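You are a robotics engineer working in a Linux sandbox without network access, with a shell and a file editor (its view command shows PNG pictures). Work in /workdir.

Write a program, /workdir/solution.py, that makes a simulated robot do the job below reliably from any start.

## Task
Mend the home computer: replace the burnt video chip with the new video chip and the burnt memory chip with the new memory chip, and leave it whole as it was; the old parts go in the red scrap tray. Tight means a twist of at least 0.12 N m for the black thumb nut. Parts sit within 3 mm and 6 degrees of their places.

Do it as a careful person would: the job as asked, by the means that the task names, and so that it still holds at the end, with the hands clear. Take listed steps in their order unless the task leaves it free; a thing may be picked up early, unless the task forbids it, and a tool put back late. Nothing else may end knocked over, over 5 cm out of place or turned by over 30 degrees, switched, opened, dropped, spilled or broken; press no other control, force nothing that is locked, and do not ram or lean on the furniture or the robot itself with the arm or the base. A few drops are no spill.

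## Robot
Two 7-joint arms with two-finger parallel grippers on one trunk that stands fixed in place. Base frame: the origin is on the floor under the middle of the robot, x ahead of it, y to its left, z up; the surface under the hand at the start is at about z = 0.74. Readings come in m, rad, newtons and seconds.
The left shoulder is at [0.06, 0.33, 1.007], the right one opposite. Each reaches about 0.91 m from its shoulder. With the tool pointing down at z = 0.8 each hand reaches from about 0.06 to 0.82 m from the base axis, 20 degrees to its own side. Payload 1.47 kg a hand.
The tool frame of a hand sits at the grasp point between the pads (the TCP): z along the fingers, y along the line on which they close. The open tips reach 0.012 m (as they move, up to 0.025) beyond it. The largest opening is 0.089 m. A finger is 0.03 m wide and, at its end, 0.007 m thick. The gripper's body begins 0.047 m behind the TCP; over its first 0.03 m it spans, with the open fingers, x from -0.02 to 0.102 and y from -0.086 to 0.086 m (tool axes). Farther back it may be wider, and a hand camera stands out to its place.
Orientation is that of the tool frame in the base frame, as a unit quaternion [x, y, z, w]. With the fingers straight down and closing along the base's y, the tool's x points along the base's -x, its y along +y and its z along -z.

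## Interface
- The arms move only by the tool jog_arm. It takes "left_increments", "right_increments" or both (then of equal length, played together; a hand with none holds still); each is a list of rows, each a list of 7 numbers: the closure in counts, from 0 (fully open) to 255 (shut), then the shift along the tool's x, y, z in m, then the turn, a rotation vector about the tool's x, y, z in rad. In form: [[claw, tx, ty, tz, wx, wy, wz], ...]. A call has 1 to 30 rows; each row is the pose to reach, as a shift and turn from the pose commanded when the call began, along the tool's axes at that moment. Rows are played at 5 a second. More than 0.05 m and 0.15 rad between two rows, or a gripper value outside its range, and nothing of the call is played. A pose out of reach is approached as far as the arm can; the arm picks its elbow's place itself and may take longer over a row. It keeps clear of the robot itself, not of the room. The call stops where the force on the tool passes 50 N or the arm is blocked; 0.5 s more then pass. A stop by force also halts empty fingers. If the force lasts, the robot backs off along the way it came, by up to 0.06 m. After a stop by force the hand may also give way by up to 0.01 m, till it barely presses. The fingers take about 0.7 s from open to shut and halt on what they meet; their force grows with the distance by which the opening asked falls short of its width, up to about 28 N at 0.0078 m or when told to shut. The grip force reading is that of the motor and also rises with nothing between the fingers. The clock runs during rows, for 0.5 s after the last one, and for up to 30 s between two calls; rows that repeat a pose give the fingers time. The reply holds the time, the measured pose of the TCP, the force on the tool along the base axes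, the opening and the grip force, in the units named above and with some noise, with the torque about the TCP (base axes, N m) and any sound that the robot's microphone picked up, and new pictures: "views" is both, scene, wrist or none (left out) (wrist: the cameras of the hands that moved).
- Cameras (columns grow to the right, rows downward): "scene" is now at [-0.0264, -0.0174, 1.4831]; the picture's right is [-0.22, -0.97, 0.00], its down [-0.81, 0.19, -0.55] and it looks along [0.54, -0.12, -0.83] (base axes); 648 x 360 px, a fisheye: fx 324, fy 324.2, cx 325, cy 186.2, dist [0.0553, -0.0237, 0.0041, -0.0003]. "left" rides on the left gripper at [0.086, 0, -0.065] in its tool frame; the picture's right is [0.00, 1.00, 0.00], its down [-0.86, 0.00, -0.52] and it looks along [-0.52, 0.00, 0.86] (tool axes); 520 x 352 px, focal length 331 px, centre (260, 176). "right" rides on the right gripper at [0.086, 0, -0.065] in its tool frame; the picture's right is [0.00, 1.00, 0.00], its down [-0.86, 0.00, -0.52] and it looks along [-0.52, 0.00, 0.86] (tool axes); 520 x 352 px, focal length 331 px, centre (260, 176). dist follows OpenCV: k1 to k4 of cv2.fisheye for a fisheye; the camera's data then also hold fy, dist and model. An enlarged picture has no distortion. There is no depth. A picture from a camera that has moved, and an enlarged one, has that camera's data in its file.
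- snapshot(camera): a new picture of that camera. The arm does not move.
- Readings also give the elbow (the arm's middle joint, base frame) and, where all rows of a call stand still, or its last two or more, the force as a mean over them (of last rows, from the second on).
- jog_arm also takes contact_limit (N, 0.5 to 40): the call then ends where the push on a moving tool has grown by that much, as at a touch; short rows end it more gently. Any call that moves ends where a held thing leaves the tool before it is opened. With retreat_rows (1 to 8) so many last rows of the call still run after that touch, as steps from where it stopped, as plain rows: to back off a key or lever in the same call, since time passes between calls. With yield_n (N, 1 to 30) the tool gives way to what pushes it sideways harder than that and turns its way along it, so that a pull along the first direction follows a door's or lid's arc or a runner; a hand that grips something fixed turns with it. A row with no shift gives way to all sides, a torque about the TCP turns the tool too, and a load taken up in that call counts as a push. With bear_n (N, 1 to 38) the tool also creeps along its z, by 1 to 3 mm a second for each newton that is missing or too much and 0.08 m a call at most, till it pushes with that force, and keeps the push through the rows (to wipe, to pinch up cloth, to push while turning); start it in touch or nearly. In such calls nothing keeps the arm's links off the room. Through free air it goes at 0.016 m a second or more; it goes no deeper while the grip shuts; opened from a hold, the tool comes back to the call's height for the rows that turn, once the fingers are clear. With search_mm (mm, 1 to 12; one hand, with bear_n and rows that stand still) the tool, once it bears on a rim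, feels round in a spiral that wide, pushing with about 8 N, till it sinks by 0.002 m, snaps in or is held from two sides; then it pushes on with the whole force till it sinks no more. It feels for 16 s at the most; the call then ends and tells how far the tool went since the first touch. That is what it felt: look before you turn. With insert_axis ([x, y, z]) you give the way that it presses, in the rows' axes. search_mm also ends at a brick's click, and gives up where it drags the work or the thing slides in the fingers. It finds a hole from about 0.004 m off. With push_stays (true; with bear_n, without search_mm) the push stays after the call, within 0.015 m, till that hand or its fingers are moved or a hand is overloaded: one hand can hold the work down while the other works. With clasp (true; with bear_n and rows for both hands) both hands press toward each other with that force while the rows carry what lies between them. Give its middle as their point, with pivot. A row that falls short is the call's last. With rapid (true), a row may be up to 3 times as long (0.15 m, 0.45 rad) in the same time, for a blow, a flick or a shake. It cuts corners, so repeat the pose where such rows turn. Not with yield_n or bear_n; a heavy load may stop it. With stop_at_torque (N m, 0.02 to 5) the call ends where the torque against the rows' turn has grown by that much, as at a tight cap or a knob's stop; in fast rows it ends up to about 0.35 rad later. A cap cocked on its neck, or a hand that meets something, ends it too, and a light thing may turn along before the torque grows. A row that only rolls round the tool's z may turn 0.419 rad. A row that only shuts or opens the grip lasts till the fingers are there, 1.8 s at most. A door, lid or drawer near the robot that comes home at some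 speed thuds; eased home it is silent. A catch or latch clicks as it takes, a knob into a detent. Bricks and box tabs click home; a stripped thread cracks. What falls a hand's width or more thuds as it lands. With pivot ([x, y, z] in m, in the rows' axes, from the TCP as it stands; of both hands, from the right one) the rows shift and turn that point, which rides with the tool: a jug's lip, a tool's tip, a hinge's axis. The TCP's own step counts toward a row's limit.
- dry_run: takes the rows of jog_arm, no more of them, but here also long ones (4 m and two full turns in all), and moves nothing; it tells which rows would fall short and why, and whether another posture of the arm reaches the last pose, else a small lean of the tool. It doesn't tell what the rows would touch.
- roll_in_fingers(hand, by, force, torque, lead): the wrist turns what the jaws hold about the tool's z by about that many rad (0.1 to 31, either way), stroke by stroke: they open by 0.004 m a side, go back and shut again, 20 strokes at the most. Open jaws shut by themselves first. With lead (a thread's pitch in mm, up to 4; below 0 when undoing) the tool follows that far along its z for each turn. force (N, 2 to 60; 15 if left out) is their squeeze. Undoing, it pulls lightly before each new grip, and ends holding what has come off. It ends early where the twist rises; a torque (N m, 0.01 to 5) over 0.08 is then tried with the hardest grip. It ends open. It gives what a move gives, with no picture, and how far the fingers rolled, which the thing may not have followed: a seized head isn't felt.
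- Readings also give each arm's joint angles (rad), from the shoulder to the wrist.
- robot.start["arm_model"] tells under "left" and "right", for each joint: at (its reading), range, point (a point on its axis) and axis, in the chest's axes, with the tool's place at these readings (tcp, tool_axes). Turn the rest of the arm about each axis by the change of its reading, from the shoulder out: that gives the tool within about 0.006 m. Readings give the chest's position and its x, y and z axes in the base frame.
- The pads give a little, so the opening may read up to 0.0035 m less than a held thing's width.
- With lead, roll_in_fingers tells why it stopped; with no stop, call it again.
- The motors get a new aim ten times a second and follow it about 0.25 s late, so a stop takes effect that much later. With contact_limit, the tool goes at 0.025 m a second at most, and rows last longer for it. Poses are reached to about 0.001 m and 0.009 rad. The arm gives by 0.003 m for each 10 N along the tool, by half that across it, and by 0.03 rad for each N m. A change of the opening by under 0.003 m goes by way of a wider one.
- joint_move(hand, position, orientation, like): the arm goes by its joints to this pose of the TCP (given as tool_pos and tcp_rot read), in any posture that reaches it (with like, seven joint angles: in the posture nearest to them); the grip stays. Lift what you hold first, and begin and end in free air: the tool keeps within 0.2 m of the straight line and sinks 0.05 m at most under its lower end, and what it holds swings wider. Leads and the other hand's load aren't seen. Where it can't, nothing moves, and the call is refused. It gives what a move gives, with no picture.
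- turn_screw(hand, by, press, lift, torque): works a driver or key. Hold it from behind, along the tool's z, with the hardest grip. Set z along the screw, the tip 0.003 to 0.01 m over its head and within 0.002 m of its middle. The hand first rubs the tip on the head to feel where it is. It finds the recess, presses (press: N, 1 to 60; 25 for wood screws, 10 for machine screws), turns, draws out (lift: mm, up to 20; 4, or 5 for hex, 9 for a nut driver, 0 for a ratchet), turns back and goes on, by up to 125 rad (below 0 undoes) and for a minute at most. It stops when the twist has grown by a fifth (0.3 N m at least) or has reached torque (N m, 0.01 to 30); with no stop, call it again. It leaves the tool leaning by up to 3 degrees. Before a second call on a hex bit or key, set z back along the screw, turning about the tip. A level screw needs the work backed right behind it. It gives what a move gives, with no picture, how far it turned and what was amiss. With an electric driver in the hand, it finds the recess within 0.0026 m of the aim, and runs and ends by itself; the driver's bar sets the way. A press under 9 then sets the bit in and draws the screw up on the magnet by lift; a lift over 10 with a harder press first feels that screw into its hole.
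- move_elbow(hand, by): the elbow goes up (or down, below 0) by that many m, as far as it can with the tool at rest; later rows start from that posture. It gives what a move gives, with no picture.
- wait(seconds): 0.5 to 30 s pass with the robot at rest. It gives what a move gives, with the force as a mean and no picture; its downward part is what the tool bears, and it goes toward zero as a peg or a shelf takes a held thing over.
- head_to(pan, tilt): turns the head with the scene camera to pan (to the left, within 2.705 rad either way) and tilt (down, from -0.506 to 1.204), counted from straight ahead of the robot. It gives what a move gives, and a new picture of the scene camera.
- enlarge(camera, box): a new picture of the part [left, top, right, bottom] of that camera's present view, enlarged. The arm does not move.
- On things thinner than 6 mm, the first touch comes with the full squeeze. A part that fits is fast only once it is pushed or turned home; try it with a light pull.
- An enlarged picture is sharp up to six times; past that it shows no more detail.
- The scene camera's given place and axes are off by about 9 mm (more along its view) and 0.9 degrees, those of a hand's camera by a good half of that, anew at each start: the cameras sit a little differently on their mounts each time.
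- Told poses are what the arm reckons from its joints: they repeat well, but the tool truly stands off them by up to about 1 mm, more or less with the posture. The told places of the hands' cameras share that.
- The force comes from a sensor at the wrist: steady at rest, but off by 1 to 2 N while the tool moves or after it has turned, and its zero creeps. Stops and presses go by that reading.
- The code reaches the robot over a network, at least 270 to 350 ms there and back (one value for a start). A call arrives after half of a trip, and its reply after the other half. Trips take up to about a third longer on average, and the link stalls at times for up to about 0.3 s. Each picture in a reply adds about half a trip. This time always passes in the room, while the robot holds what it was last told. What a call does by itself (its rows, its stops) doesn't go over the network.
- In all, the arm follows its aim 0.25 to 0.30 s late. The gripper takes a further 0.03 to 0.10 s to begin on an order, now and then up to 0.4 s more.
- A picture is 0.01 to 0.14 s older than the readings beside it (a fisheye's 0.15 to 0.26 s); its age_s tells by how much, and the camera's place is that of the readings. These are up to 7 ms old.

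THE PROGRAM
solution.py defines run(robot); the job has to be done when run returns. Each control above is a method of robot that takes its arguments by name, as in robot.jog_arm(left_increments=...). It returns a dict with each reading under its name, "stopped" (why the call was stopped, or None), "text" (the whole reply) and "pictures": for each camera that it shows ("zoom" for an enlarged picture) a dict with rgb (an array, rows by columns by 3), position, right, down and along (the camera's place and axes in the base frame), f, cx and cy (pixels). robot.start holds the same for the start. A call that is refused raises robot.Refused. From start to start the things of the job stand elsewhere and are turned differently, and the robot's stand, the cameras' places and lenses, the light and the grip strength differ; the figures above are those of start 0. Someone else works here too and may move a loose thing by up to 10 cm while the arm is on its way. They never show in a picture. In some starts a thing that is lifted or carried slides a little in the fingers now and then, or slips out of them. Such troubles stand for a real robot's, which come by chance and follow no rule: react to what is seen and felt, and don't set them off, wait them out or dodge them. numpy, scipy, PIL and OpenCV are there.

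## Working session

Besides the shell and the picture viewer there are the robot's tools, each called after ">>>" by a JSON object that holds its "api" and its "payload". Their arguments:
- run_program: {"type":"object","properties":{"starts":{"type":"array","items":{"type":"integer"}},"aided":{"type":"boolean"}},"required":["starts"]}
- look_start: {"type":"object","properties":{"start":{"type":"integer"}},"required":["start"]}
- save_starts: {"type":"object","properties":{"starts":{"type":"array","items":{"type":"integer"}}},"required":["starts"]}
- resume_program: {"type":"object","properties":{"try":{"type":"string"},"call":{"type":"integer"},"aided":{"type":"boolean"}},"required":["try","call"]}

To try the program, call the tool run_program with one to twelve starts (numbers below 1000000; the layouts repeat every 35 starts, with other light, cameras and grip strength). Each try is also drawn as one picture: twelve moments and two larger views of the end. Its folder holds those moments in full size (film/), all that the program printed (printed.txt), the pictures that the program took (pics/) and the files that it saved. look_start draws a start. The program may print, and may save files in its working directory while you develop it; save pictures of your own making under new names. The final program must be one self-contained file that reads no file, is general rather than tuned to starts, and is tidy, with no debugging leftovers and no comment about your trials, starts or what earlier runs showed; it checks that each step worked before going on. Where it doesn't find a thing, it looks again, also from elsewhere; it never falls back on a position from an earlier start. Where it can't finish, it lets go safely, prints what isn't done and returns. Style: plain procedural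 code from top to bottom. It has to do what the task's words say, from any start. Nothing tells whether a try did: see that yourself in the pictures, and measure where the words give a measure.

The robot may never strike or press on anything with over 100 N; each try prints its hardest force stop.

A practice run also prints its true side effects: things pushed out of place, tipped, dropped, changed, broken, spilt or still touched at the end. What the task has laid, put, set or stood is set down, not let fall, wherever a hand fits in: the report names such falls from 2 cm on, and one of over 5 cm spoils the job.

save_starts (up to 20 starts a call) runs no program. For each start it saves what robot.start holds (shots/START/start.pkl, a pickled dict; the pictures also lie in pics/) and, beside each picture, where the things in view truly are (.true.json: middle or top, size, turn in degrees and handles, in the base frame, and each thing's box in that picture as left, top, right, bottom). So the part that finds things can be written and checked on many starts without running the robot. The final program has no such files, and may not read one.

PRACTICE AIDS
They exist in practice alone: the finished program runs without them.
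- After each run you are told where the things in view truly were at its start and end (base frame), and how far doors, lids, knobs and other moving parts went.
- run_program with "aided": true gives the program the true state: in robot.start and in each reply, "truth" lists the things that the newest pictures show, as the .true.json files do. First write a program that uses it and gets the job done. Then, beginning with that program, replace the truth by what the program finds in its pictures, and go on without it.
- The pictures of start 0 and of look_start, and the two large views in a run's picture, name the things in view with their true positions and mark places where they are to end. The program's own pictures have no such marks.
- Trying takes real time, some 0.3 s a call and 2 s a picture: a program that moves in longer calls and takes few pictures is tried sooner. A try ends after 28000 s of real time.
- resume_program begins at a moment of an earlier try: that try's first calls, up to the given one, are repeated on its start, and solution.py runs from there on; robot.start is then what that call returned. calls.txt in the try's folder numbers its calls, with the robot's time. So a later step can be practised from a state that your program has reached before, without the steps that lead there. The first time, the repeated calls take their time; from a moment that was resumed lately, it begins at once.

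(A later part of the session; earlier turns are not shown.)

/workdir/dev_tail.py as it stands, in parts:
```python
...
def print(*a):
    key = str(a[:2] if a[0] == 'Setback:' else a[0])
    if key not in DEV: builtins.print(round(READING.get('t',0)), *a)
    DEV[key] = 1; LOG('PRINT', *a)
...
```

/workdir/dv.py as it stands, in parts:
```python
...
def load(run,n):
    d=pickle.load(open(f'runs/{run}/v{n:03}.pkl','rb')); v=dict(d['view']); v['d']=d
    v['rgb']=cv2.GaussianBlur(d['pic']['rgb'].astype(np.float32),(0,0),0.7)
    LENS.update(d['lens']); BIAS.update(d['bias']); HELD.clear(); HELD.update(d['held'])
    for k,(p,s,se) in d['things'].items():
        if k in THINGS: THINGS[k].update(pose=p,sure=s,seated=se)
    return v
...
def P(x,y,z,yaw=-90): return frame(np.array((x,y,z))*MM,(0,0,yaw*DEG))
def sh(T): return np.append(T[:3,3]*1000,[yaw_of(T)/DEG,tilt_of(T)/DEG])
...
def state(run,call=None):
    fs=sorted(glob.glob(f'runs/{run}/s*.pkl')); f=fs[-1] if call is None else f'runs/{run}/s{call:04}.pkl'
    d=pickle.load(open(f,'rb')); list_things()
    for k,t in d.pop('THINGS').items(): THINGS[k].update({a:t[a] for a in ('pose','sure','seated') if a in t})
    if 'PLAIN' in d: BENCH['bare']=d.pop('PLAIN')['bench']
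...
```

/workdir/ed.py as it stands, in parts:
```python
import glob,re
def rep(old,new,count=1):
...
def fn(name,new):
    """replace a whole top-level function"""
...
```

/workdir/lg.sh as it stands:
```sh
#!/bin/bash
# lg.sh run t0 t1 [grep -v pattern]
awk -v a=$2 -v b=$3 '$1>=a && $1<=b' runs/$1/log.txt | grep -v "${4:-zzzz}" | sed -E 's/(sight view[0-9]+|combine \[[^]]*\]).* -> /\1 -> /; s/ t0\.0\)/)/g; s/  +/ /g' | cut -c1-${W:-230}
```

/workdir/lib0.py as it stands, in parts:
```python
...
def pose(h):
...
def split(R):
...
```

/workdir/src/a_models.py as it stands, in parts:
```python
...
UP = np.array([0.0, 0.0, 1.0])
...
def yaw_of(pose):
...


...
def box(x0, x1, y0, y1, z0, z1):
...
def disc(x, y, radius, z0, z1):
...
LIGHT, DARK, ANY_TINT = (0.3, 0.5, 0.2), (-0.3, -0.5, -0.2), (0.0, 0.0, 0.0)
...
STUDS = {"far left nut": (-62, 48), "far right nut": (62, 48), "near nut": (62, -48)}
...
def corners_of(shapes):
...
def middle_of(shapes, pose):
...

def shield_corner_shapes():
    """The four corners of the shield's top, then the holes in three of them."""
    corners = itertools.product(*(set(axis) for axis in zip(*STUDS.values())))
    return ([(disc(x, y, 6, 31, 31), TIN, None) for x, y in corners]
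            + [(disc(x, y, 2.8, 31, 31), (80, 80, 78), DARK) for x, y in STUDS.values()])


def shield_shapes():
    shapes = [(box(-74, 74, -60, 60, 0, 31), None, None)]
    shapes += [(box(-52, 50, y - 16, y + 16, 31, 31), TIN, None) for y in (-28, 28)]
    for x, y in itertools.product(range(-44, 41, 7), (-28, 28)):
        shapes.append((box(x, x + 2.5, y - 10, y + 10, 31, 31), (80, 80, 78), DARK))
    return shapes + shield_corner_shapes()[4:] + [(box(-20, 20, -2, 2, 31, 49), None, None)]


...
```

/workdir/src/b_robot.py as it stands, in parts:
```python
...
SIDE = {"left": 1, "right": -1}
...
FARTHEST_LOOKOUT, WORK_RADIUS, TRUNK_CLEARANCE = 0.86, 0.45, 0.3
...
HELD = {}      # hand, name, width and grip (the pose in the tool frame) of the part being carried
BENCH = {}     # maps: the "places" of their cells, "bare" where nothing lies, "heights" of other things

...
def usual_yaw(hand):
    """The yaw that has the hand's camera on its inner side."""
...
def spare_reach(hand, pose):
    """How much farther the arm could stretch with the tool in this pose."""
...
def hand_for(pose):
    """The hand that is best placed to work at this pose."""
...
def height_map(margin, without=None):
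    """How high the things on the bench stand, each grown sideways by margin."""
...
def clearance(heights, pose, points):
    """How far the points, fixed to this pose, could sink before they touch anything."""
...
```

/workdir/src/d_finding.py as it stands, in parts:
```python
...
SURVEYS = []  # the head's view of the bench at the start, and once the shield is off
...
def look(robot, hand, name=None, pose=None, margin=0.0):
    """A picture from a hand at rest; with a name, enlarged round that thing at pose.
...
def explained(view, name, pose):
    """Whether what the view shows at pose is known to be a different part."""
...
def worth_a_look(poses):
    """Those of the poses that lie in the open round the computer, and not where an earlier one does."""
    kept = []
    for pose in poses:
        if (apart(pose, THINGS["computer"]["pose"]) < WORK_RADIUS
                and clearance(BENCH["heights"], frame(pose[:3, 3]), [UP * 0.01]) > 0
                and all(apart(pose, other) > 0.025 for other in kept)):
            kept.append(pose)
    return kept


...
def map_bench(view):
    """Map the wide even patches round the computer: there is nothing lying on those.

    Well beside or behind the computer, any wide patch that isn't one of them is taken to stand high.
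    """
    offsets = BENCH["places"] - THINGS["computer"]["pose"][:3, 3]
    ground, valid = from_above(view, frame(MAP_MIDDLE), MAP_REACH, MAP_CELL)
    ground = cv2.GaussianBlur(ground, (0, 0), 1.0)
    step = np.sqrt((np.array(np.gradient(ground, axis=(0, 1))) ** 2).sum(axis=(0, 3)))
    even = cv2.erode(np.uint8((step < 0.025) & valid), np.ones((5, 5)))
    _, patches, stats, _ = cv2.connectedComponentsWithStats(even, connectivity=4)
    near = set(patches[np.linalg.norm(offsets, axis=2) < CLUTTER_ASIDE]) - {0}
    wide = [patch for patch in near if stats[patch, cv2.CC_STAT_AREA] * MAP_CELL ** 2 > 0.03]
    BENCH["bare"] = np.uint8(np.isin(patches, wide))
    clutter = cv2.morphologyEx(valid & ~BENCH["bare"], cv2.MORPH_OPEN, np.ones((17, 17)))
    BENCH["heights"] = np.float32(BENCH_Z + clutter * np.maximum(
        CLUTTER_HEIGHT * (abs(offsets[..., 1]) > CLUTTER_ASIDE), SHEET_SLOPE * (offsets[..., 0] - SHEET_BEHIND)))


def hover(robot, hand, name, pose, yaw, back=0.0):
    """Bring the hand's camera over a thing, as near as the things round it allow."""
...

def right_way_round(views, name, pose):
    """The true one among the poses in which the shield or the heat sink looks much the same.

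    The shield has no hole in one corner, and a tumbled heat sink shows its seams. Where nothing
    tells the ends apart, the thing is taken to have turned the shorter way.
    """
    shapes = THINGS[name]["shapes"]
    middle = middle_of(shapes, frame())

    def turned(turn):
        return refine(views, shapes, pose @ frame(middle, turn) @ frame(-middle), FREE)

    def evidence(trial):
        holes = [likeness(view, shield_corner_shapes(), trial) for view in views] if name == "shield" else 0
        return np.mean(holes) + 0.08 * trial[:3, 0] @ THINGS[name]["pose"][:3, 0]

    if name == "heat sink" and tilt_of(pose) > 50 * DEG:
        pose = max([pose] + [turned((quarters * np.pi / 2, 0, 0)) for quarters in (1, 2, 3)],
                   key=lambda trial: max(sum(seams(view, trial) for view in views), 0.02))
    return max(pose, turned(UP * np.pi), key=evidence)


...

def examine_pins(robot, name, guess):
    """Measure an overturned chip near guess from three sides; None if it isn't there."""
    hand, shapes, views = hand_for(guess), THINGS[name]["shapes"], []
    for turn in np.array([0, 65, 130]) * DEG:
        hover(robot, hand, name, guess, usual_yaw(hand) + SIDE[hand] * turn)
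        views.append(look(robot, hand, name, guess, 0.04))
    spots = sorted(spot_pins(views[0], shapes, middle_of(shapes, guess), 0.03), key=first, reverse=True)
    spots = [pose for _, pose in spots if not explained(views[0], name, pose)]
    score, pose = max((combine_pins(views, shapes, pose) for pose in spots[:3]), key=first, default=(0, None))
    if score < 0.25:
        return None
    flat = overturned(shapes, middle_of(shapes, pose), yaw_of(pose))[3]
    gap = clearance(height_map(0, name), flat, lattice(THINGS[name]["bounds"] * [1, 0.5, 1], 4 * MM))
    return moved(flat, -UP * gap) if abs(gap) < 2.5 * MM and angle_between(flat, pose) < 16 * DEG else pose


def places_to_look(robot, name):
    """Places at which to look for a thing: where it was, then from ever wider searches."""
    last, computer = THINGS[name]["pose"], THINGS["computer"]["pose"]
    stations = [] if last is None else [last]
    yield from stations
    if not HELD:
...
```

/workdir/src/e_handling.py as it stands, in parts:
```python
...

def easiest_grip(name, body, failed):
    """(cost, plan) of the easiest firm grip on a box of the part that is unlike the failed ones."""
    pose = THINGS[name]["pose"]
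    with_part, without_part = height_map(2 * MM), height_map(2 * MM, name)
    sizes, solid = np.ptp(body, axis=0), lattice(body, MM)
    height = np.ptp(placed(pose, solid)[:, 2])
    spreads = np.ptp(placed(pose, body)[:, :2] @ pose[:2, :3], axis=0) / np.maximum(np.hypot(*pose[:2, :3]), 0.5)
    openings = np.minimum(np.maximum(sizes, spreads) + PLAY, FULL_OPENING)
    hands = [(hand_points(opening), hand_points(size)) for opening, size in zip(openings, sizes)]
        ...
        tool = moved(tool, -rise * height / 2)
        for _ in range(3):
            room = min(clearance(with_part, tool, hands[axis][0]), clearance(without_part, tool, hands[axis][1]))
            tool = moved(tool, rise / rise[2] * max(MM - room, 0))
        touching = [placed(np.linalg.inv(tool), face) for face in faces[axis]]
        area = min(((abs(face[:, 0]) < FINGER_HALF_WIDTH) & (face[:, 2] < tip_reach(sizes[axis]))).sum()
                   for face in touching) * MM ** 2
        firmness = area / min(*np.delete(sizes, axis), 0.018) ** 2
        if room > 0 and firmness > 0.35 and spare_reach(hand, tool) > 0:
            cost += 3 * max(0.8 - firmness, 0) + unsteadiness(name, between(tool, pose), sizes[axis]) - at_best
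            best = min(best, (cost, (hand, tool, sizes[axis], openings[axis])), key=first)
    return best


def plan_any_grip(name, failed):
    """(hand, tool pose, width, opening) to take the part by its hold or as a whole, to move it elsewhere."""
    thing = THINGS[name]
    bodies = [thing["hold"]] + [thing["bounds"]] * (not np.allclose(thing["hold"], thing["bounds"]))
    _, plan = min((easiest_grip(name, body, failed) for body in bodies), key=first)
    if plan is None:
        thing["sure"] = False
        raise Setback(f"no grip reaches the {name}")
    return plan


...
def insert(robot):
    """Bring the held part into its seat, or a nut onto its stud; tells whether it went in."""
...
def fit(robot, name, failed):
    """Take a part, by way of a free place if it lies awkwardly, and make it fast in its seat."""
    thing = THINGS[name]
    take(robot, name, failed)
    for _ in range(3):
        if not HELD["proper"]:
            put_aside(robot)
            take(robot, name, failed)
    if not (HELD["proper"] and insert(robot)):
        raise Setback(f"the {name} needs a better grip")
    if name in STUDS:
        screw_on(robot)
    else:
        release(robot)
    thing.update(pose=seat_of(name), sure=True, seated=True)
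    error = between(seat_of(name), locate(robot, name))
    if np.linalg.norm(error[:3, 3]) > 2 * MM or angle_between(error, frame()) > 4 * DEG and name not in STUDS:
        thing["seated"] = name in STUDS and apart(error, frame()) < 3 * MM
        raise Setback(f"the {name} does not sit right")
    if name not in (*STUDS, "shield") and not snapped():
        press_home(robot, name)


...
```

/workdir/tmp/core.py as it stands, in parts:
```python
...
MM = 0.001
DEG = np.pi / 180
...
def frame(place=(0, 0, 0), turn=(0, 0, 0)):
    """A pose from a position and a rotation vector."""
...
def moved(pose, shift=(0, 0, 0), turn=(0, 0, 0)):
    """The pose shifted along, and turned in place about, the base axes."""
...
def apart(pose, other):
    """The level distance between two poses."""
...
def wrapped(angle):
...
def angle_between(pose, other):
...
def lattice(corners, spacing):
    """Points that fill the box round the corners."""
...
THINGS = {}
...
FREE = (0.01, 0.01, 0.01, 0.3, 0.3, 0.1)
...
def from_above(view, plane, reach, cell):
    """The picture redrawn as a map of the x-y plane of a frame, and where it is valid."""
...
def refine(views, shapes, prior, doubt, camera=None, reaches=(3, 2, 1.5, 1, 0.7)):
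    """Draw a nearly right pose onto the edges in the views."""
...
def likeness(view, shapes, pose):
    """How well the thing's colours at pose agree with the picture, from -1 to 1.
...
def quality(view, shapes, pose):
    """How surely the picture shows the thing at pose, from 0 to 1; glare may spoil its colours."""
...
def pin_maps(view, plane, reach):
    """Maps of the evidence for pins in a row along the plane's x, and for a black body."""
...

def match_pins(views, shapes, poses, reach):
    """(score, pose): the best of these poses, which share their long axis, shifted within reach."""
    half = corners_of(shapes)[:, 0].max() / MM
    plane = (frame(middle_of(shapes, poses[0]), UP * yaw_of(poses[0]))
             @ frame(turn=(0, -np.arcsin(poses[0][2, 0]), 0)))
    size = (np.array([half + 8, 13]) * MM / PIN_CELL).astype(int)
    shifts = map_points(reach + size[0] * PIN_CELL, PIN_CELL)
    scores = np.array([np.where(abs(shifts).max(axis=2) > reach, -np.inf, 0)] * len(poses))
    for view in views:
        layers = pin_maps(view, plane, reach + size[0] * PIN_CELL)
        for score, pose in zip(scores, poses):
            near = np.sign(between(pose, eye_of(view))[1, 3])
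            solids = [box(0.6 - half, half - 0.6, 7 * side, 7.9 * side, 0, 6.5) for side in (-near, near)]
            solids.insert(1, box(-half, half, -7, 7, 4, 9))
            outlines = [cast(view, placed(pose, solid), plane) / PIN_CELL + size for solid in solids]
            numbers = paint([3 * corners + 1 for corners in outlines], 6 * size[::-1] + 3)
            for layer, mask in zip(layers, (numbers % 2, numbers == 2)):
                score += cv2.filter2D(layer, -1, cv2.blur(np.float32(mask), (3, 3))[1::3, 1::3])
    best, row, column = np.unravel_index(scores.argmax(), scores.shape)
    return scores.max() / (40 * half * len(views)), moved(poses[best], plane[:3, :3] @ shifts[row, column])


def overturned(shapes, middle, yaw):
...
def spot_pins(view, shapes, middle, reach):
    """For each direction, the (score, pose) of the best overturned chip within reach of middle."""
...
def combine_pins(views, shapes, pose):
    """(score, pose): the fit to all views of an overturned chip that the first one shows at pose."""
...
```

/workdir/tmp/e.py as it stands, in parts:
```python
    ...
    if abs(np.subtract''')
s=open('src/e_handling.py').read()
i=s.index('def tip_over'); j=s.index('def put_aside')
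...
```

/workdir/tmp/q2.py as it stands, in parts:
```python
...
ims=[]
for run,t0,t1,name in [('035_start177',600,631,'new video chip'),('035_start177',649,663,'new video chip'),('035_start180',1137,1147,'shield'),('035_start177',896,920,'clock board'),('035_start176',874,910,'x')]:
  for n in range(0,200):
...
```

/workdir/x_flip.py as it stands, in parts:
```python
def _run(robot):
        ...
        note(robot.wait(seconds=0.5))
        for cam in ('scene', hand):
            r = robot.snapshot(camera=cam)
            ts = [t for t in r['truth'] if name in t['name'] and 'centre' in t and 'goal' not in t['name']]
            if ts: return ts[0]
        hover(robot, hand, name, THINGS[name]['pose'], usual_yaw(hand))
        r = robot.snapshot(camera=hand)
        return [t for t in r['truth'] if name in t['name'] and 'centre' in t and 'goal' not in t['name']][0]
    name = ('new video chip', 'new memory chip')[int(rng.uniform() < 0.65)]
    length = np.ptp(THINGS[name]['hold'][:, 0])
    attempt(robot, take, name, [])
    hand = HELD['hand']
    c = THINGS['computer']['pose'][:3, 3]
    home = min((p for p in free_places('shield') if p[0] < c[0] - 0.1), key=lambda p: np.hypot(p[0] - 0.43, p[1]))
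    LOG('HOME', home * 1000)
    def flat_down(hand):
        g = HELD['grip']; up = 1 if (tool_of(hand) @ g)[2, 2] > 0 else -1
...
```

View /workdir/tmp/a.png

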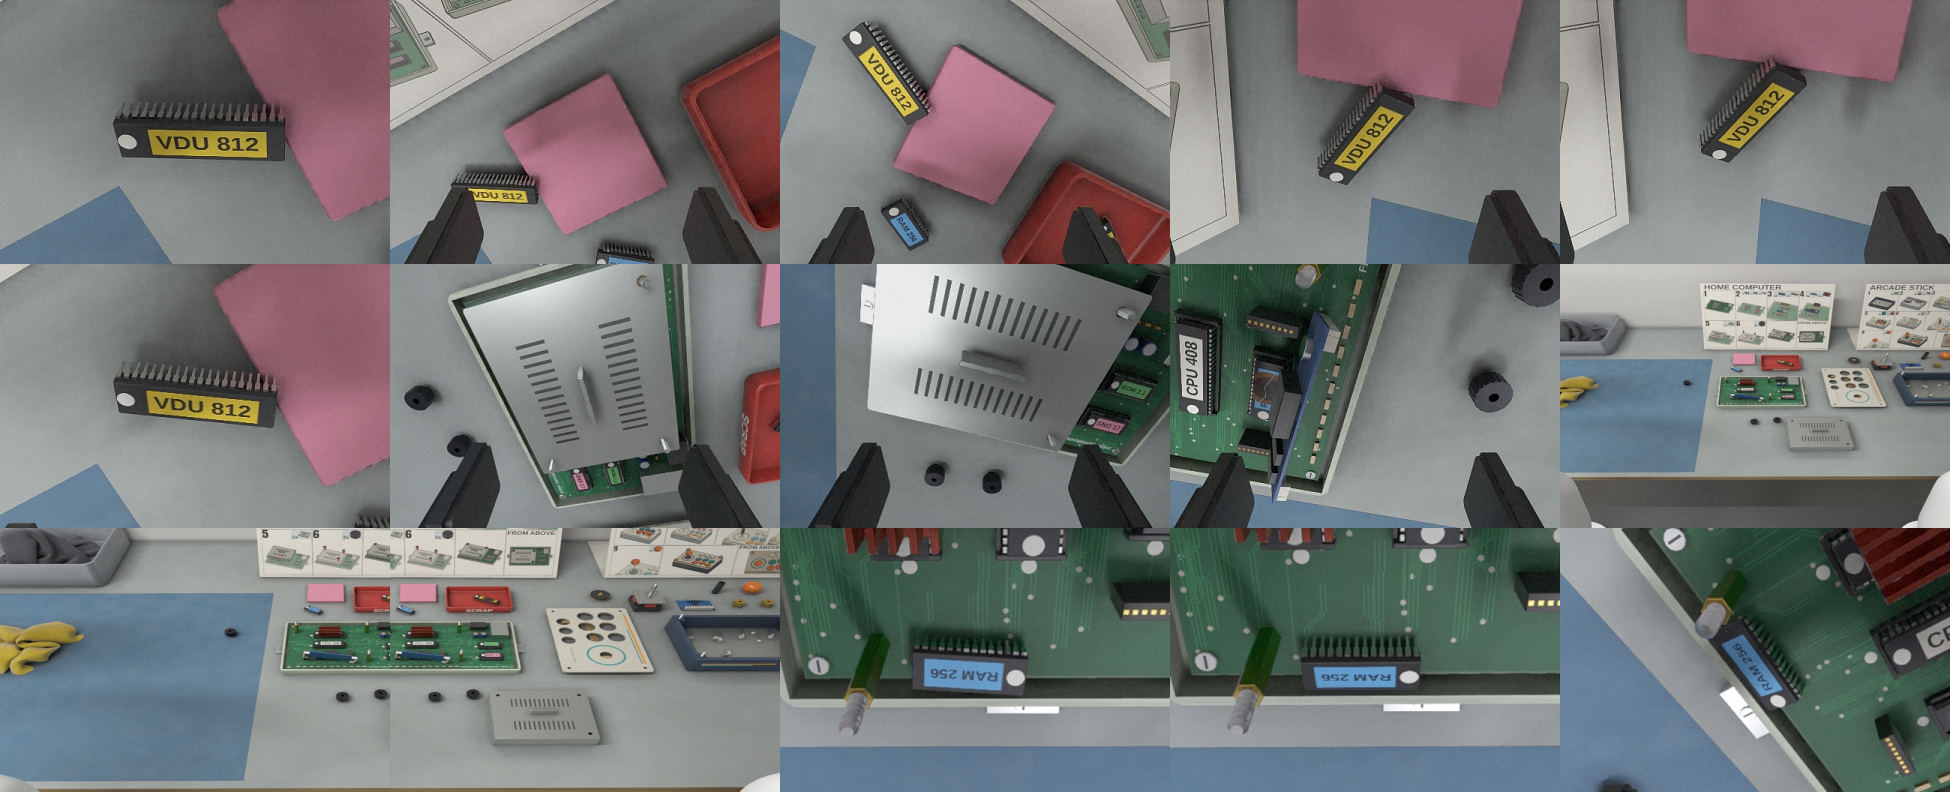

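```bash
cd /workdir && cat > tmp/q.py <<'E'
exec(open('dv.py').read())
src=open('src/e_handling.py').read()
i=src.index('def easiest_grip'); j=src.index('def plan_any_grip')
s=src[i:j].replace("        if room > 0 and firmness","        REC.append((firmness,room*1000,axis,cost,spare_reach(hand,tool)*1000,*sh(tool)))\n        if room > 0 and firmness")
exec(s)
for run,call,name in [('035_start177',292,'new video chip'),('035_start177',302,'new video chip'),('035_start176',None,'new memory chip')]:
    state(run,call); map_bench(SURVEYS[0])
    print(run, sh(THINGS[name]['pose']), THINGS[name]['pose'][2,:3], THINGS[name]['pose'][:3,2])
    REC=[]
    t=time.time(); b=easiest_grip(name,THINGS[name]['hold'],[]); print(b[0], b[1] and sh(b[1][1]), time.time()-t)
    R=np.array(REC); R=R[(R[:,1]>0)&(R[:,4]>0)]; print(len(R))
    if b[1]: print('chosen',R[np.linalg.norm(R[:,5:]-sh(b[1][1]),axis=1).argmin()])
    for a in range(3):
        r=R[R[:,2]==a]
        print(r[np.argsort(-r[:,0])[:3]])
E
python3 tmp/q.py; W=200 ./lg.sh 035_start176 850 992 "sight\|combine"; W=200 ./lg.sh 035_start99 570 660 "sight\|combine"
```

```text
035_start177 [ 835.14   97.8   744.   -119.44   24.05] [0.04 0.41 0.91] [-0.33  0.23  0.91]
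1.3720426481845212 [833.14 100.43 774.51 -28.35 155.88] 1.156294584274292
520
chosen [  0.52   1.     0.     0.53   2.68 833.14 100.43 774.51 -28.35 155.88]
[[  0.52   1.     0.     0.53   2.68 833.14 100.43 774.51 -28.35 155.88]
 [  0.51   1.     0.     0.78  15.44 837.71  97.86 774.85 -28.03 149.91]
 [  0.51   1.     0.     1.15  69.72 826.97 103.79 772.11 -25.22 119.97]]
[[   0.47    1.      1.      1.34    7.91  822.68   97.14  774.51   58.61  151.47]
 [   0.1     1.      1.      1.25    5.16  821.84   97.19  776.93   56.74  156.15]
 [   0.1     1.      1.      1.26    3.36  825.42  101.71  776.93 -123.26  156.15]]
[]
035_start177 [ 837.43   87.91  742.67 -124.21   28.27] [0.   0.47 0.88] [-0.39  0.27  0.88]
inf None 3.9067134857177734
5136
[[  0.27   1.     0.     1.16  64.77 828.93  93.85 773.11 -33.79 120.  ]
 [  0.27   1.     0.     1.14  10.63 839.09  86.96 775.84 145.93 150.  ]
 [  0.27   1.     0.     0.78  10.63 839.09  86.96 775.84 -34.07 150.  ]]
[[  0.2    1.     1.     1.97   2.88 829.97  91.34 772.59  59.2  130.83]
 [  0.16   1.     1.     1.72   4.7  827.36  89.01 773.76  56.75 136.57]
 [  0.16   1.     1.     1.62   3.19 828.12  89.93 774.18  54.7  142.23]]
[]
035_start176 [685.14 137.3  750.31  -0.37  18.04] [ 0.02 -0.31  0.95] [-0.02  0.31  0.95]
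inf None 7.999655723571777
12265
[[  0.02   1.     0.     1.72  54.94 682.13 142.66 783.54 119.75 173.89]
 [  0.02   1.     0.     1.51  54.94 682.13 142.66 783.54 -60.25 173.89]
 [  0.02   1.     0.     1.06  64.89 682.66 149.34 783.63  99.75 173.89]]
[[  0.     2.67   1.     0.31  86.09 685.2  149.89 789.07  -0.74 162.  ]
 [  0.     2.67   1.     0.33 112.28 683.85 150.35 790.44   1.12 161.06]
 [  0.     2.67   1.     0.35  58.95 686.57 150.32 790.44  -2.6  161.06]]
[]
 853.7 PRINT Setback: the new memory chip slipped out of the fingers
 853.7 >>> fit new memory chip call 415 real 909
 863.5 examine new memory chip (682.7 165.9 740.0 y-80.4) False -> (681.8 134.4 752.0 y-12.9) T[[682 134 757] y-13.0 t0 z[0.752, 0.761]] 
 863.5 plan_proper_grip new memory chip -> None 
 863.5 plan_any_grip new memory chip [..] -> [left (681.8 134.4 784.0 y-12.9) 0.0160 0.0260] 
 872.9 PRINT Setback: the fingers missed the new memory chip
 872.9 >>> fit new memory chip call 429 real 926
 879.4 examine new memory chip (681.8 134.4 752.0 y-12.9) True -> (683.9 135.9 752.0 y-4.1) T[[684 136 757] y-4.0 t0 z[0.752, 0.761]] 
 879.4 plan_proper_grip new memory chip -> None 
 879.4 plan_any_grip new memory chip [(0.0 -0.0 32.0 y-0.0 t-0.0)] -> [left (683.9 135.9 784.0 y5.9) 0.0160 0.0260] 
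 895.4 PRINT Setback: the fingers missed the new memory chip
 895.4 >>> fit new memory chip call 443 real 942
 907.8 examine new memory chip (683.9 135.9 752.0 y-4.1) True -> (685.1 137.7 749.6 y-0.5 t18.1) T[[685 139 754] y0.0 t19 z[0.747, 0.761]] 
 907.8 PRINT Setback: no grip reaches the new memory chip
 907.8 >>> fit new memory chip call 452 real 968
 927.9 examine new memory chip (685.1 137.7 749.6 y-0.5 t18.1) False -> (684.8 137.5 749.8 y-0.0 t17.7) T[[685 139 754] y0.0 t19 z[0.747, 0.761]] 
 927.9 PRINT Setback: no grip reaches the new memory chip
 927.9 >>> fit new memory chip call 462 real 1004
 944.5 examine new memory chip (684.8 137.5 749.8 y-0.0 t17.7) False -> (684.9 137.6 749.6 y0.2 t17.3) T[[685 139 754] y0.0 t19 z[0.747, 0.761]] cpu1.7
 944.5 PRINT Setback: no grip reaches the new memory chip
 944.5 >>> fit new memory chip call 468 real 1042
 962.4 examine new memory chip (684.9 137.6 749.6 y0.2 t17.3) False -> (685.1 137.3 750.3 y-0.4 t18.0) T[[685 139 754] y0.0 t19 z[0.747, 0.761]] 
 962.4 PRINT Setback: no grip reaches the new memory chip
 962.4 >>> fit new memory chip call 474 real 1071
 977.6 examine new memory chip (685.1 137.3 750.3 y-0.4 t18.0) False -> (684.8 137.5 749.8 y0.3 t18.1) T[[685 139 754] y0.0 t19 z[0.747, 0.761]] 
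 977.6 PRINT Setback: no grip reaches the new memory chip
 991.4 PRINT Not done: fit the new memory chip
 991.4 PRINT Not done: fit the clock board
 991.4 PRINT Not done: fit the shield
 991.4 PRINT Not done: fit the far left nut
 991.4 PRINT Not done: fit the far right nut
 991.4 PRINT Not done: fit the near nut
 991.4 END real 1103 pictures 56
 570.8 set_down (560.6 300.0 772.0 y-90.0 t-0.0) -> None 
 570.8 >>> scrap burnt video chip call 232 real 716
 583.1 examine scrap tray (775.7 13.0 740.0 y-35.0) False -> (777.2 10.9 740.0 y-34.4) T[[777 11 751] y-34.0 t0 z[0.74, 0.762]] 
 583.1 plan_proper_grip burnt video chip -> [left (650.7 122.1 781.6 y-90.1 t-0.0) 0.0160 0.0260] 
 596.5 take burnt video chip [..] -> None (-0.0 -0.2 28.2 y-0.0 t-0.1) op 0.016 
 597.8 INDUCED burnt video chip 3 7
 604.6 PRINT Setback: the burnt video chip slipped out of the fingers
 604.6 >>> scrap burnt video chip call 252 real 738
 613.2 examine burnt video chip (702.6 75.5 740.0 y-90.0) False -> (713.3 67.9 739.6 y-85.5) T[[714 68 745] y-85.0 t0 z[0.74, 0.749]] 
 613.2 plan_proper_grip burnt video chip -> None 
 613.2 PRINT Setback: no grip reaches the burnt video chip
 613.2 >>> scrap burnt video chip call 259 real 755
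 633.9 examine burnt video chip (713.3 67.9 739.6 y-85.5) False -> (713.6 67.7 740.0 y-85.5) T[[714 68 745] y-85.0 t0 z[0.74, 0.749]] cpu3.2
 633.9 plan_proper_grip burnt video chip -> None 
 633.9 PRINT Setback: no grip reaches the burnt video chip
 633.9 >>> scrap burnt video chip call 269 real 784
 655.6 examine burnt video chip (713.6 67.7 740.0 y-85.5) False -> (713.5 67.9 739.9 y-85.5) T[[714 68 745] y-85.0 t0 z[0.74, 0.749]] 
 655.6 plan_proper_grip burnt video chip -> None 
 655.6 PRINT Setback: no grip reaches the burnt video chip
 655.6 >>> scrap burnt video chip call 277 real 808
```

```bash
cd /workdir && cat > tmp/q.py <<'E'
exec(open('dv.py').read())
import re
def marks(view,pose):
    out=[]
    for side in (1,-1):
        corner,valid=from_above(view,pose@frame(np.array([62*side,48*side,31])*MM),5*MM,0.5*MM)
        out.append(corner[...,0].std() if valid.all() else np.nan)
    return out
rows=[]
for f in sorted(glob.glob('runs/0[23]*/log.txt')):
    L=open(f).read().split('\n'); run=f.split('/')[1]
    for a,b in zip(L,L[1:]):
        if 'examine shield' in b and 'combine [' in a and '-> (' in b:
            ns=[int(x) for x in re.findall(r'view(\d+)',a)]
            m=re.search(r'-> \(([-\d.]+) ([-\d.]+) ([-\d.]+) y([-\d.]+) t([-\d.]+)',b); x,y,z,yaw,t=map(float,m.groups())
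            tm=re.search(r'T\[.*? y([-\d.]+)',b)
            if not tm: continue
            ty=float(tm.group(1))
            if abs(wrapped((yaw-ty)*DEG))>1.5: yaw+=180
            try: vs=[load(run,n) for n in ns]
            except Exception as e: continue
            shp=THINGS['shield']['shapes']; p=P(x,y,z,yaw)
            if t>1: p=max((refine(vs,shp,p@frame(turn=t*DEG*np.array([np.cos(a),np.sin(a),0])),FREE) for a in np.arange(0,6.28,0.4)),key=lambda q:quality(vs[0],shp,q)+quality(vs[1],shp,q))
            print(run,sh(p),np.array([marks(v,p) for v in vs]).T.ravel()*100)
E
timeout 500 python3 tmp/q.py | tail -60
```

```text
020_start38 [ 545.94   73.85  765.18 -102.17   15.09] [51.48 27.36  0.47  1.23]
020_start38 [ 546.03   73.4   765.83 -102.23   15.42] [50.05   nan  0.52  0.58]
020_start38 [ 546.     73.75  765.13 -102.15   15.04] [25.28 31.99  0.71  2.37]
020_start39 [597.76 151.39 757.81 -89.05  14.21] [  nan 52.43  1.    2.08]
020_start39 [597.79 151.37 757.95 -89.07  14.31] [50.17   nan  0.47  0.98]
020_start39 [598.32 151.26 758.05 -89.06  14.49] [48.96 47.51  0.68  1.95]
020_start39 [597.93 151.12 758.42 -89.07  14.52] [ nan  nan 0.51 1.45]
020_start39 [597.73 151.37 758.08 -89.07  14.34] [52.8    nan  0.35  0.59]
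020_start39 [597.95 151.36 757.91 -89.06  14.37] [48.01 49.34  0.58  2.12]
020_start39 [597.89 151.13 758.17 -89.05  14.47] [51.14   nan  0.34  0.92]
020_start43 [483.74  53.79 760.72 -85.16  20.57] [62.81   nan  0.46  1.2 ]
020_start43 [484.01  54.04 760.55 -85.19  20.79] [33.83 38.05  1.65  1.54]
020_start43 [483.83  54.02 760.36 -85.15  20.61] [52.48 42.78  0.37  1.6 ]
020_start43 [483.83  53.73 760.51 -85.11  20.5 ] [36.2    nan  0.67  0.65]
020_start43 [483.85  54.19 760.42 -85.18  20.76] [43.89 39.07  1.03  2.  ]
020_start43 [483.79  53.92 760.56 -85.14  20.6 ] [42.74   nan  0.64  1.  ]
020_start43 [484.18  54.03 760.59 -85.17  20.77] [32.97 37.74  1.75  1.64]
020_start46 [615.7 284.4 741.  -91.9   0. ] [ nan  nan 1.73 1.88]
020_start51 [664.7 -31.5 751.9 -90.    0. ] [14.74   nan  0.48  1.95]
032_start102 [499.59  97.   748.16 -85.37   7.78] [50.92   nan  1.1   1.62]
032_start102 [ 426.3 -306.6  740.    89.7    0. ] [56.68 58.61  0.43   nan]
032_start102 [ 439.1 -319.6  740.    89.5    0. ] [45.84 58.    0.47  0.37]
032_start70 [665.5  17.6 751.8 -90.8   0. ] [ nan  nan 2.23 0.67]
032_start71 [574.7 354.1 740.  -89.9   0. ] [53.8    nan  0.77  1.77]
032_start71 [537.  305.4 740.   87.1   0. ] [50.56 63.25   nan  1.05]
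032_start71 [663.13  66.49 759.99  87.37   6.13] [44.11 52.76   nan   nan]
032_start71 [ 439.9 -303.1  740.   -90.2    0. ] [41.67   nan  1.68  1.23]
032_start71 [622.1    6.5  766.45 -89.06   6.8 ] [38.99 44.92   nan  3.39]
032_start72 [612.7  15.6 764.  -92.6   0. ] [ nan  nan 2.58 0.91]
032_start72 [ 413.9 -217.5  740.   -90.6    0. ] [39.14 38.06  1.09  1.05]
032_start72 [615.6  18.5 752.  -90.5   0. ] [ nan  nan 1.59 0.72]
032_start86 [533.6 205.8 740.  -90.2   0. ] [36.65 44.96  3.45  0.87]
034_start102 [519.8  94.  740.  -88.2   0. ] [50.62   nan   nan  2.79]
034_start37 [569.4 200.6 740.  -88.7   0. ] [63.16   nan  0.99  2.06]
034_start43 [510.8 323.6 740.  -90.    0. ] [  nan 44.06  1.61  0.85]
034_start43 [512.3 324.5 740.  -89.7   0. ] [58.67   nan  1.49  1.84]
034_start43 [607.4 395.3 740.  -89.5   0. ] [  nan 45.57   nan  2.15]
034_start70 [611.88  87.16 759.28 -95.56  12.94] [31.93 39.99   nan  1.97]
034_start70 [ 606.6  254.5  740.  -119.9    0. ] [45.87 46.37  1.77  0.07]
034_start70 [ 611.1  255.7  740.  -118.2    0. ] [  nan 44.43  1.58  2.43]
034_start71 [560.4 278.9 740.  -90.1   0. ] [51.66 46.19  1.19  0.97]
035_start176 [599.79 174.07 756.78 -90.86  10.9 ] [59.69   nan  0.92  0.83]
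035_start177 [614.8  57.1 764.9 -95.7   0. ] [42.81   nan 10.69  1.11]
035_start178 [504.7 270.1 740.  -90.1   0. ] [62.2    nan  1.72  1.5 ]
035_start179 [618.9  69.4 764.  -90.1   0. ] [51.63   nan  1.53  1.35]
035_start180 [530.32 110.78 754.5  -98.87   9.19] [34.02 34.85  2.4   2.32]
035_start180 [489.8 205.3 740.  -89.9   0. ] [45.13   nan  2.17  2.02]
035_start180 [564.8 -29.9 752.  -89.8   0. ] [23.76 20.43  2.93  0.66]
035_start182 [665.   16.1 751.6 -89.9   0. ] [17.84 27.09  3.46  2.05]
035_start183 [564.6 117.5 752.1 -90.1   0. ] [13.61   nan  1.12  2.69]
035_start183 [464.6  11.2 760.2 -88.4   0. ] [  nan 41.44  1.18  2.16]
035_start183 [464.9  11.1 759.8 -88.5   0. ] [36.21   nan  2.81  2.01]
035_start183 [465.4  10.2 760.4 -88.6   0. ] [36.77   nan  1.56  2.1 ]
035_start183 [624.6 420.8 740.  -89.8   0. ] [55.67 51.58  1.56  1.53]
035_start184 [615.7 -32.6 752.2 -89.7   0. ] [ 5.52 26.14  2.48  3.21]
035_start184 [ 479.22 -121.47  750.32  -98.5     8.34] [25.81   nan  1.6   1.91]
035_start99 [609.4 114.4 764.  -89.6   0. ] [ nan  nan 1.68 1.45]
035_start99 [620.65 213.4  757.83 -92.05  13.91] [70.47 44.35   nan  2.68]
035_start99 [ 387.3 -117.6  740.   -90.2    0. ] [39.49 41.19  2.97  2.71]
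035_start99 [ 384.2 -119.9  740.   -92.5    0. ] [  nan 42.39  1.13  2.23]
```

```bash
cd /workdir && cat > tmp/e.py <<'E'
from ed import *
s=open('src/a_models.py').read()
i=s.index('def shield_corner_shapes'); j=s.index('def shield_shapes')
s=s[:i]+s[j:]
s=s.replace('''    return shapes + shield_corner_shapes()[4:] + [(box(-20, 20, -2, 2, 31, 49), None, None)]''',
'''    shapes += [(disc(x, y, 2.8, 31, 31), (80, 80, 78), DARK) for x, y in STUDS.values()]
    return shapes + [(box(-20, 20, -2, 2, 31, 49), None, None)]''')
open('src/a_models.py','w').write(s)
rep('''def right_way_round(views, name, pose):''','''def pierced(view, pose):
    """How plainly the shield's far right corner shows a hole or a stud; below 0 if it is blank."""
    corner, valid = from_above(view, pose @ frame(np.array([*STUDS["far right nut"], 31]) * MM), 5 * MM, 0.5 * MM)
    return min(20 * corner[..., 0].std() - 1, 2) * valid.all()


def right_way_round(views, name, pose):''')
rep('''        holes = [likeness(view, shield_corner_shapes(), trial) for view in views] if name == "shield" else 0
        return np.mean(holes) + 0.08 * trial[:3, 0] @ THINGS[name]["pose"][:3, 0]''',
'''        holes = sum(pierced(view, trial) for view in views if name == "shield")
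        return holes + 0.1 * trial[:3, 0] @ THINGS[name]["pose"][:3, 0]''')
# pins: demand the beat
rep('''def match_pins(views, shapes, poses, reach):''','''def pin_plane(shapes, pose):
    """The frame in a chip's middle with x along its rows of pins and y level."""
    return frame(middle_of(shapes, pose), UP * yaw_of(pose)) @ frame(turn=(0, -np.arcsin(pose[2, 0]), 0))


def match_pins(views, shapes, poses, reach):''')
rep('''    half = corners_of(shapes)[:, 0].max() / MM
    plane = (frame(middle_of(shapes, poses[0]), UP * yaw_of(poses[0]))
             @ frame(turn=(0, -np.arcsin(poses[0][2, 0]), 0)))
''','''    half, plane = corners_of(shapes)[:, 0].max() / MM, pin_plane(shapes, poses[0])
''')
E
PYTHONPATH=. python3 tmp/e.py; cat > tmp/q.py <<'E'
exec(open('dv.py').read())
import re
from multiprocessing import Pool
jobs=[]
for f in sorted(glob.glob('runs/03[2-5]*/log.txt')):
    L=open(f).read().split('\n'); run=f.split('/')[1]; seen=[]
    for a,b in zip(L,L[1:]):
        if 'examine_pins' in b and 'combine_pins [' in a and '-> (' in b:
            ns=[int(x) for x in re.findall(r'view(\d+)',a)]
            m=re.search(r'-> \(([-\d.]+) ([-\d.]+) ([-\d.]+) y([-\d.]+) t([-\d.]+)',b); v=list(map(float,m.groups()))
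            if any(np.hypot(v[0]-p[0],v[1]-p[1])<5 for p in seen): continue
            seen.append(v); jobs.append((run,ns,re.search(r'pins (\w+ \w+ chip)',b).group(1),v,'T[' in b))
def job(j):
    run,ns,name,(x,y,z,yaw,t),true=j
    cv2.setNumThreads(1)
    vs=[load(run,n) for n in ns]; shp=THINGS[name]['shapes']
    pose=overturned(shp,np.array([x,y,z-(4.5 if abs(t)<60 else 0)])*MM,yaw*DEG)[3]
    if not true: pose=combine_pins(vs,shp,pose)[1]
    return run,true,(x,y,t),np.sort([pin_maps(v,pin_plane(shp,pose),0.012)[0].max() for v in vs])
R=Pool(4).map(job,jobs)
R.sort(key=lambda r:r[3][1])
for r in R[:26]: print(*r)
print(len(R))
E
timeout 500 python3 tmp/q.py
```

```text
035_start184 False (101.1, -361.1, -53.1) [-0.24 -0.21 -0.19]
035_start184 False (206.1, -262.0, -57.7) [-0.28 -0.18  0.07]
035_start184 False (131.4, -395.4, -53.6) [-0.22 -0.17 -0.17]
035_start184 False (109.3, -391.3, -44.2) [-0.2  -0.17 -0.13]
035_start184 False (103.3, -432.1, -43.1) [-0.19 -0.16 -0.13]
035_start183 False (209.9, 401.5, -56.6) [-0.16 -0.15  0.09]
035_start183 False (205.3, 417.9, -56.8) [-0.19 -0.14 -0.02]
035_start183 False (213.1, 405.7, -56.8) [-0.17 -0.14  0.01]
035_start184 False (140.7, -332.6, -49.6) [-0.09 -0.09 -0.01]
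035_start183 False (205.7, 425.4, -55.3) [-0.22 -0.08 -0.06]
035_start184 False (216.4, -256.4, -53.9) [-0.25 -0.05  0.01]
035_start183 False (208.8, 412.6, -56.0) [-0.13 -0.03 -0.02]
035_start184 False (178.8, -326.6, -57.1) [-0.14  0.02  0.06]
032_start71 True (592.9, 61.1, 0.0) [0.64 0.65 0.7 ]
032_start89 True (728.7, 250.7, 0.0) [0.65 0.66 0.69]
032_start78 True (419.4, -67.8, 88.1) [0.6  0.67 0.71]
032_start71 True (503.6, -132.8, 87.5) [0.66 0.67 0.7 ]
035_start182 True (642.2, 123.0, -19.7) [0.67 0.67 0.7 ]
032_start89 True (409.3, -106.3, 90.5) [0.64 0.68 0.7 ]
032_start81 True (481.7, 308.3, 0.0) [0.65 0.68 0.71]
034_start75 True (643.7, -238.5, 0.0) [0.65 0.68 0.69]
034_start99 True (660.6, 238.9, 0.0) [0.67 0.68 0.72]
032_start99 True (579.3, 114.0, 0.0) [0.67 0.68 0.69]
032_start76 True (798.8, 2.1, -0.0) [0.65 0.68 0.71]
032_start89 True (733.6, 246.0, -0.0) [0.66 0.68 0.69]
032_start70 True (448.0, -138.3, 95.0) [0.67 0.68 0.7 ]
85
```

```bash
cd /workdir && cat > tmp/e.py <<'E'
from ed import *
rep('''def match_pins(views, shapes, poses, reach):''','''def shows_pins(view, shapes, pose):
    return pin_maps(view, pin_plane(shapes, pose), 0.012)[0].max() > 0.4


def match_pins(views, shapes, poses, reach):''')
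fn('examine_pins','''def examine_pins(robot, name, guess):
    """Measure an overturned chip near guess from three sides; None if it isn't there."""
    hand, shapes = hand_for(guess), THINGS[name]["shapes"]

    def seen_from(turn):
        hover(robot, hand, name, guess, usual_yaw(hand) + SIDE[hand] * turn * DEG)
        return look(robot, hand, name, guess, 0.04)

    view = seen_from(0)
    spots = sorted(spot_pins(view, shapes, middle_of(shapes, guess), 0.03), key=first, reverse=True)
    spots = [pose for _, pose in spots if shows_pins(view, shapes, pose) and not explained(view, name, pose)]
    if not spots:
        return None
    views = [view, seen_from(65), seen_from(130)]
    score, pose = max((combine_pins(views, shapes, pose) for pose in spots[:3]), key=first)
    if score < 0.25 or sum(shows_pins(view, shapes, pose) for view in views) < 2:
        return None
    flat = overturned(shapes, middle_of(shapes, pose), yaw_of(pose))[3]
    gap = clearance(height_map(0, name), flat, lattice(THINGS[name]["bounds"] * [1, 0.5, 1], 4 * MM))
    return moved(flat, -UP * gap) if abs(gap) < 2.5 * MM and angle_between(flat, pose) < 16 * DEG else pose
''')
rep('''        if (apart(pose, THINGS["computer"]["pose"]) < WORK_RADIUS
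''','''        if (apart(pose, THINGS["computer"]["pose"]) < WORK_RADIUS and pose[0, 3] > BENCH["front"]
''')
rep('''    BENCH["bare"] = np.uint8(np.isin(patches, wide))
''','''    BENCH["bare"] = np.uint8(np.isin(patches, wide))
    BENCH["front"] = BENCH["places"][BENCH["bare"] > 0, 0].min(initial=TRUNK_CLEARANCE)
''')
rep('''BENCH = {}     # maps: the "places" of their cells, "bare" where nothing lies, "heights" of other things''',
    '''BENCH = {}     # its "front" edge; maps of the cells' "places", "bare" patches and the "heights" of other things''')
rep('''    if not (HELD["proper"] and insert(robot)):
''','''    if not (HELD["proper"] and insert(robot)):
        HELD["proper"] = False
''')
E
PYTHONPATH=. python3 tmp/e.py; cat x_flip.py | head -40; cat x_deep.py | head -30
```

```text
def _run(robot):
    wake_up(robot)
    attempt(robot, get_bearings)
    rng = np.random.default_rng(int(abs(robot.start['pictures']['scene']['position'][0]) * 1e7))
    def truth(name, hand):
        note(robot.wait(seconds=0.5))
        for cam in ('scene', hand):
            r = robot.snapshot(camera=cam)
            ts = [t for t in r['truth'] if name in t['name'] and 'centre' in t and 'goal' not in t['name']]
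            if ts: return ts[0]
        hover(robot, hand, name, THINGS[name]['pose'], usual_yaw(hand))
        r = robot.snapshot(camera=hand)
        return [t for t in r['truth'] if name in t['name'] and 'centre' in t and 'goal' not in t['name']][0]
    name = ('new video chip', 'new memory chip')[int(rng.uniform() < 0.65)]
    length = np.ptp(THINGS[name]['hold'][:, 0])
    attempt(robot, take, name, [])
    hand = HELD['hand']
    c = THINGS['computer']['pose'][:3, 3]
    home = min((p for p in free_places('shield') if p[0] < c[0] - 0.1), key=lambda p: np.hypot(p[0] - 0.43, p[1]))
    LOG('HOME', home * 1000)
    def flat_down(hand):
        g = HELD['grip']; up = 1 if (tool_of(hand) @ g)[2, 2] > 0 else -1
        opts = [resting_tool(moved(AIM[hand], turn=UP * (a - yaw_of(AIM[hand] @ g))), home) for a in (np.pi / 2, -np.pi / 2)]
        set_down(robot, min(opts, key=lambda t: strain(hand, t)))
    flat_down(hand)
    for k in range(26):
        try:
            t = truth(name, hand)
            if 30 < t['tilt'] < 150:
                p = np.array(t['centre']); p[2] = t['foot_top_z'][1] + 0.017
                travel(robot, hand, pointing(p - [0, 0.03, 0], 0.0 + SIDE[hand] * 0.0), 0.0)
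                glide(robot, hand, moved(AIM[hand], (0, 0.04, 0)))
                glide(robot, hand, moved(AIM[hand], UP * 0.05))
                continue
            over = t['tilt'] > 90
            pose = frame(t['centre'], UP * t['yaw'] * DEG) @ frame(turn=(np.pi * over, 0, 0)) @ frame(-UP * 4.5 * MM)
            THINGS[name].update(pose=pose, sure=True)
            recentre = abs(t['centre'][0] - home[0]) > 0.03 or abs(t['centre'][1] - home[1]) > 0.05 or abs(np.cos(t['yaw'] * DEG)) > 0.3
            alpha = 0 if recentre else rng.choice([60, 64]) * DEG if over else 60 * DEG

def restore(robot, f):
    for table in (READING, SOUNDS, HELD): table.clear()
    note(robot.start); list_things()
    d = pickle.load(open(f, 'rb'))
    for k, t in d.pop('THINGS').items(): THINGS[k].update({a: t[a] for a in ('pose', 'sure', 'seated') if a in t})
    for k, x in d.items(): globals()[k].update(x)
    for hand in SIDE: FIRST_VIEW[hand] = view_from(robot.snapshot(camera=hand)['pictures'][hand], hand)
def _run(robot):
    restore(robot, '/workdir/runs/016_start3/s%04d.pkl' % CALL)
    name = 'burnt video chip'
    hand, tool, width = plan_proper_grip(name)
    travel(robot, hand, moved(tool, UP * 0.02), width + PLAY)
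    def say(w): builtins.print(w, 'tips %.1f' % ((tool_of(hand)[2, 3] - tool[2, 3]) / MM + 5.2), READING[hand + '_force'], READING[hand + '_opening'], SOUNDS); SOUNDS.clear()
    for tips in (4.5, 3.8, 3.0, 2.2, 1.4):
        g = moved(tool, UP * (tips - 5.2) * MM)
        glide(robot, hand, g, contact_limit=5); settle(robot, hand, g); say('asked %.1f' % tips)
        set_opening(robot, hand, 0.0); say('  shut')
        set_opening(robot, hand, width + PLAY)
    glide(robot, hand, moved(tool, UP * 0.002)); set_opening(robot, hand, 0.0175)
    feel_down(robot, hand, 0.012, 4); say('felt')
CALL=162
```

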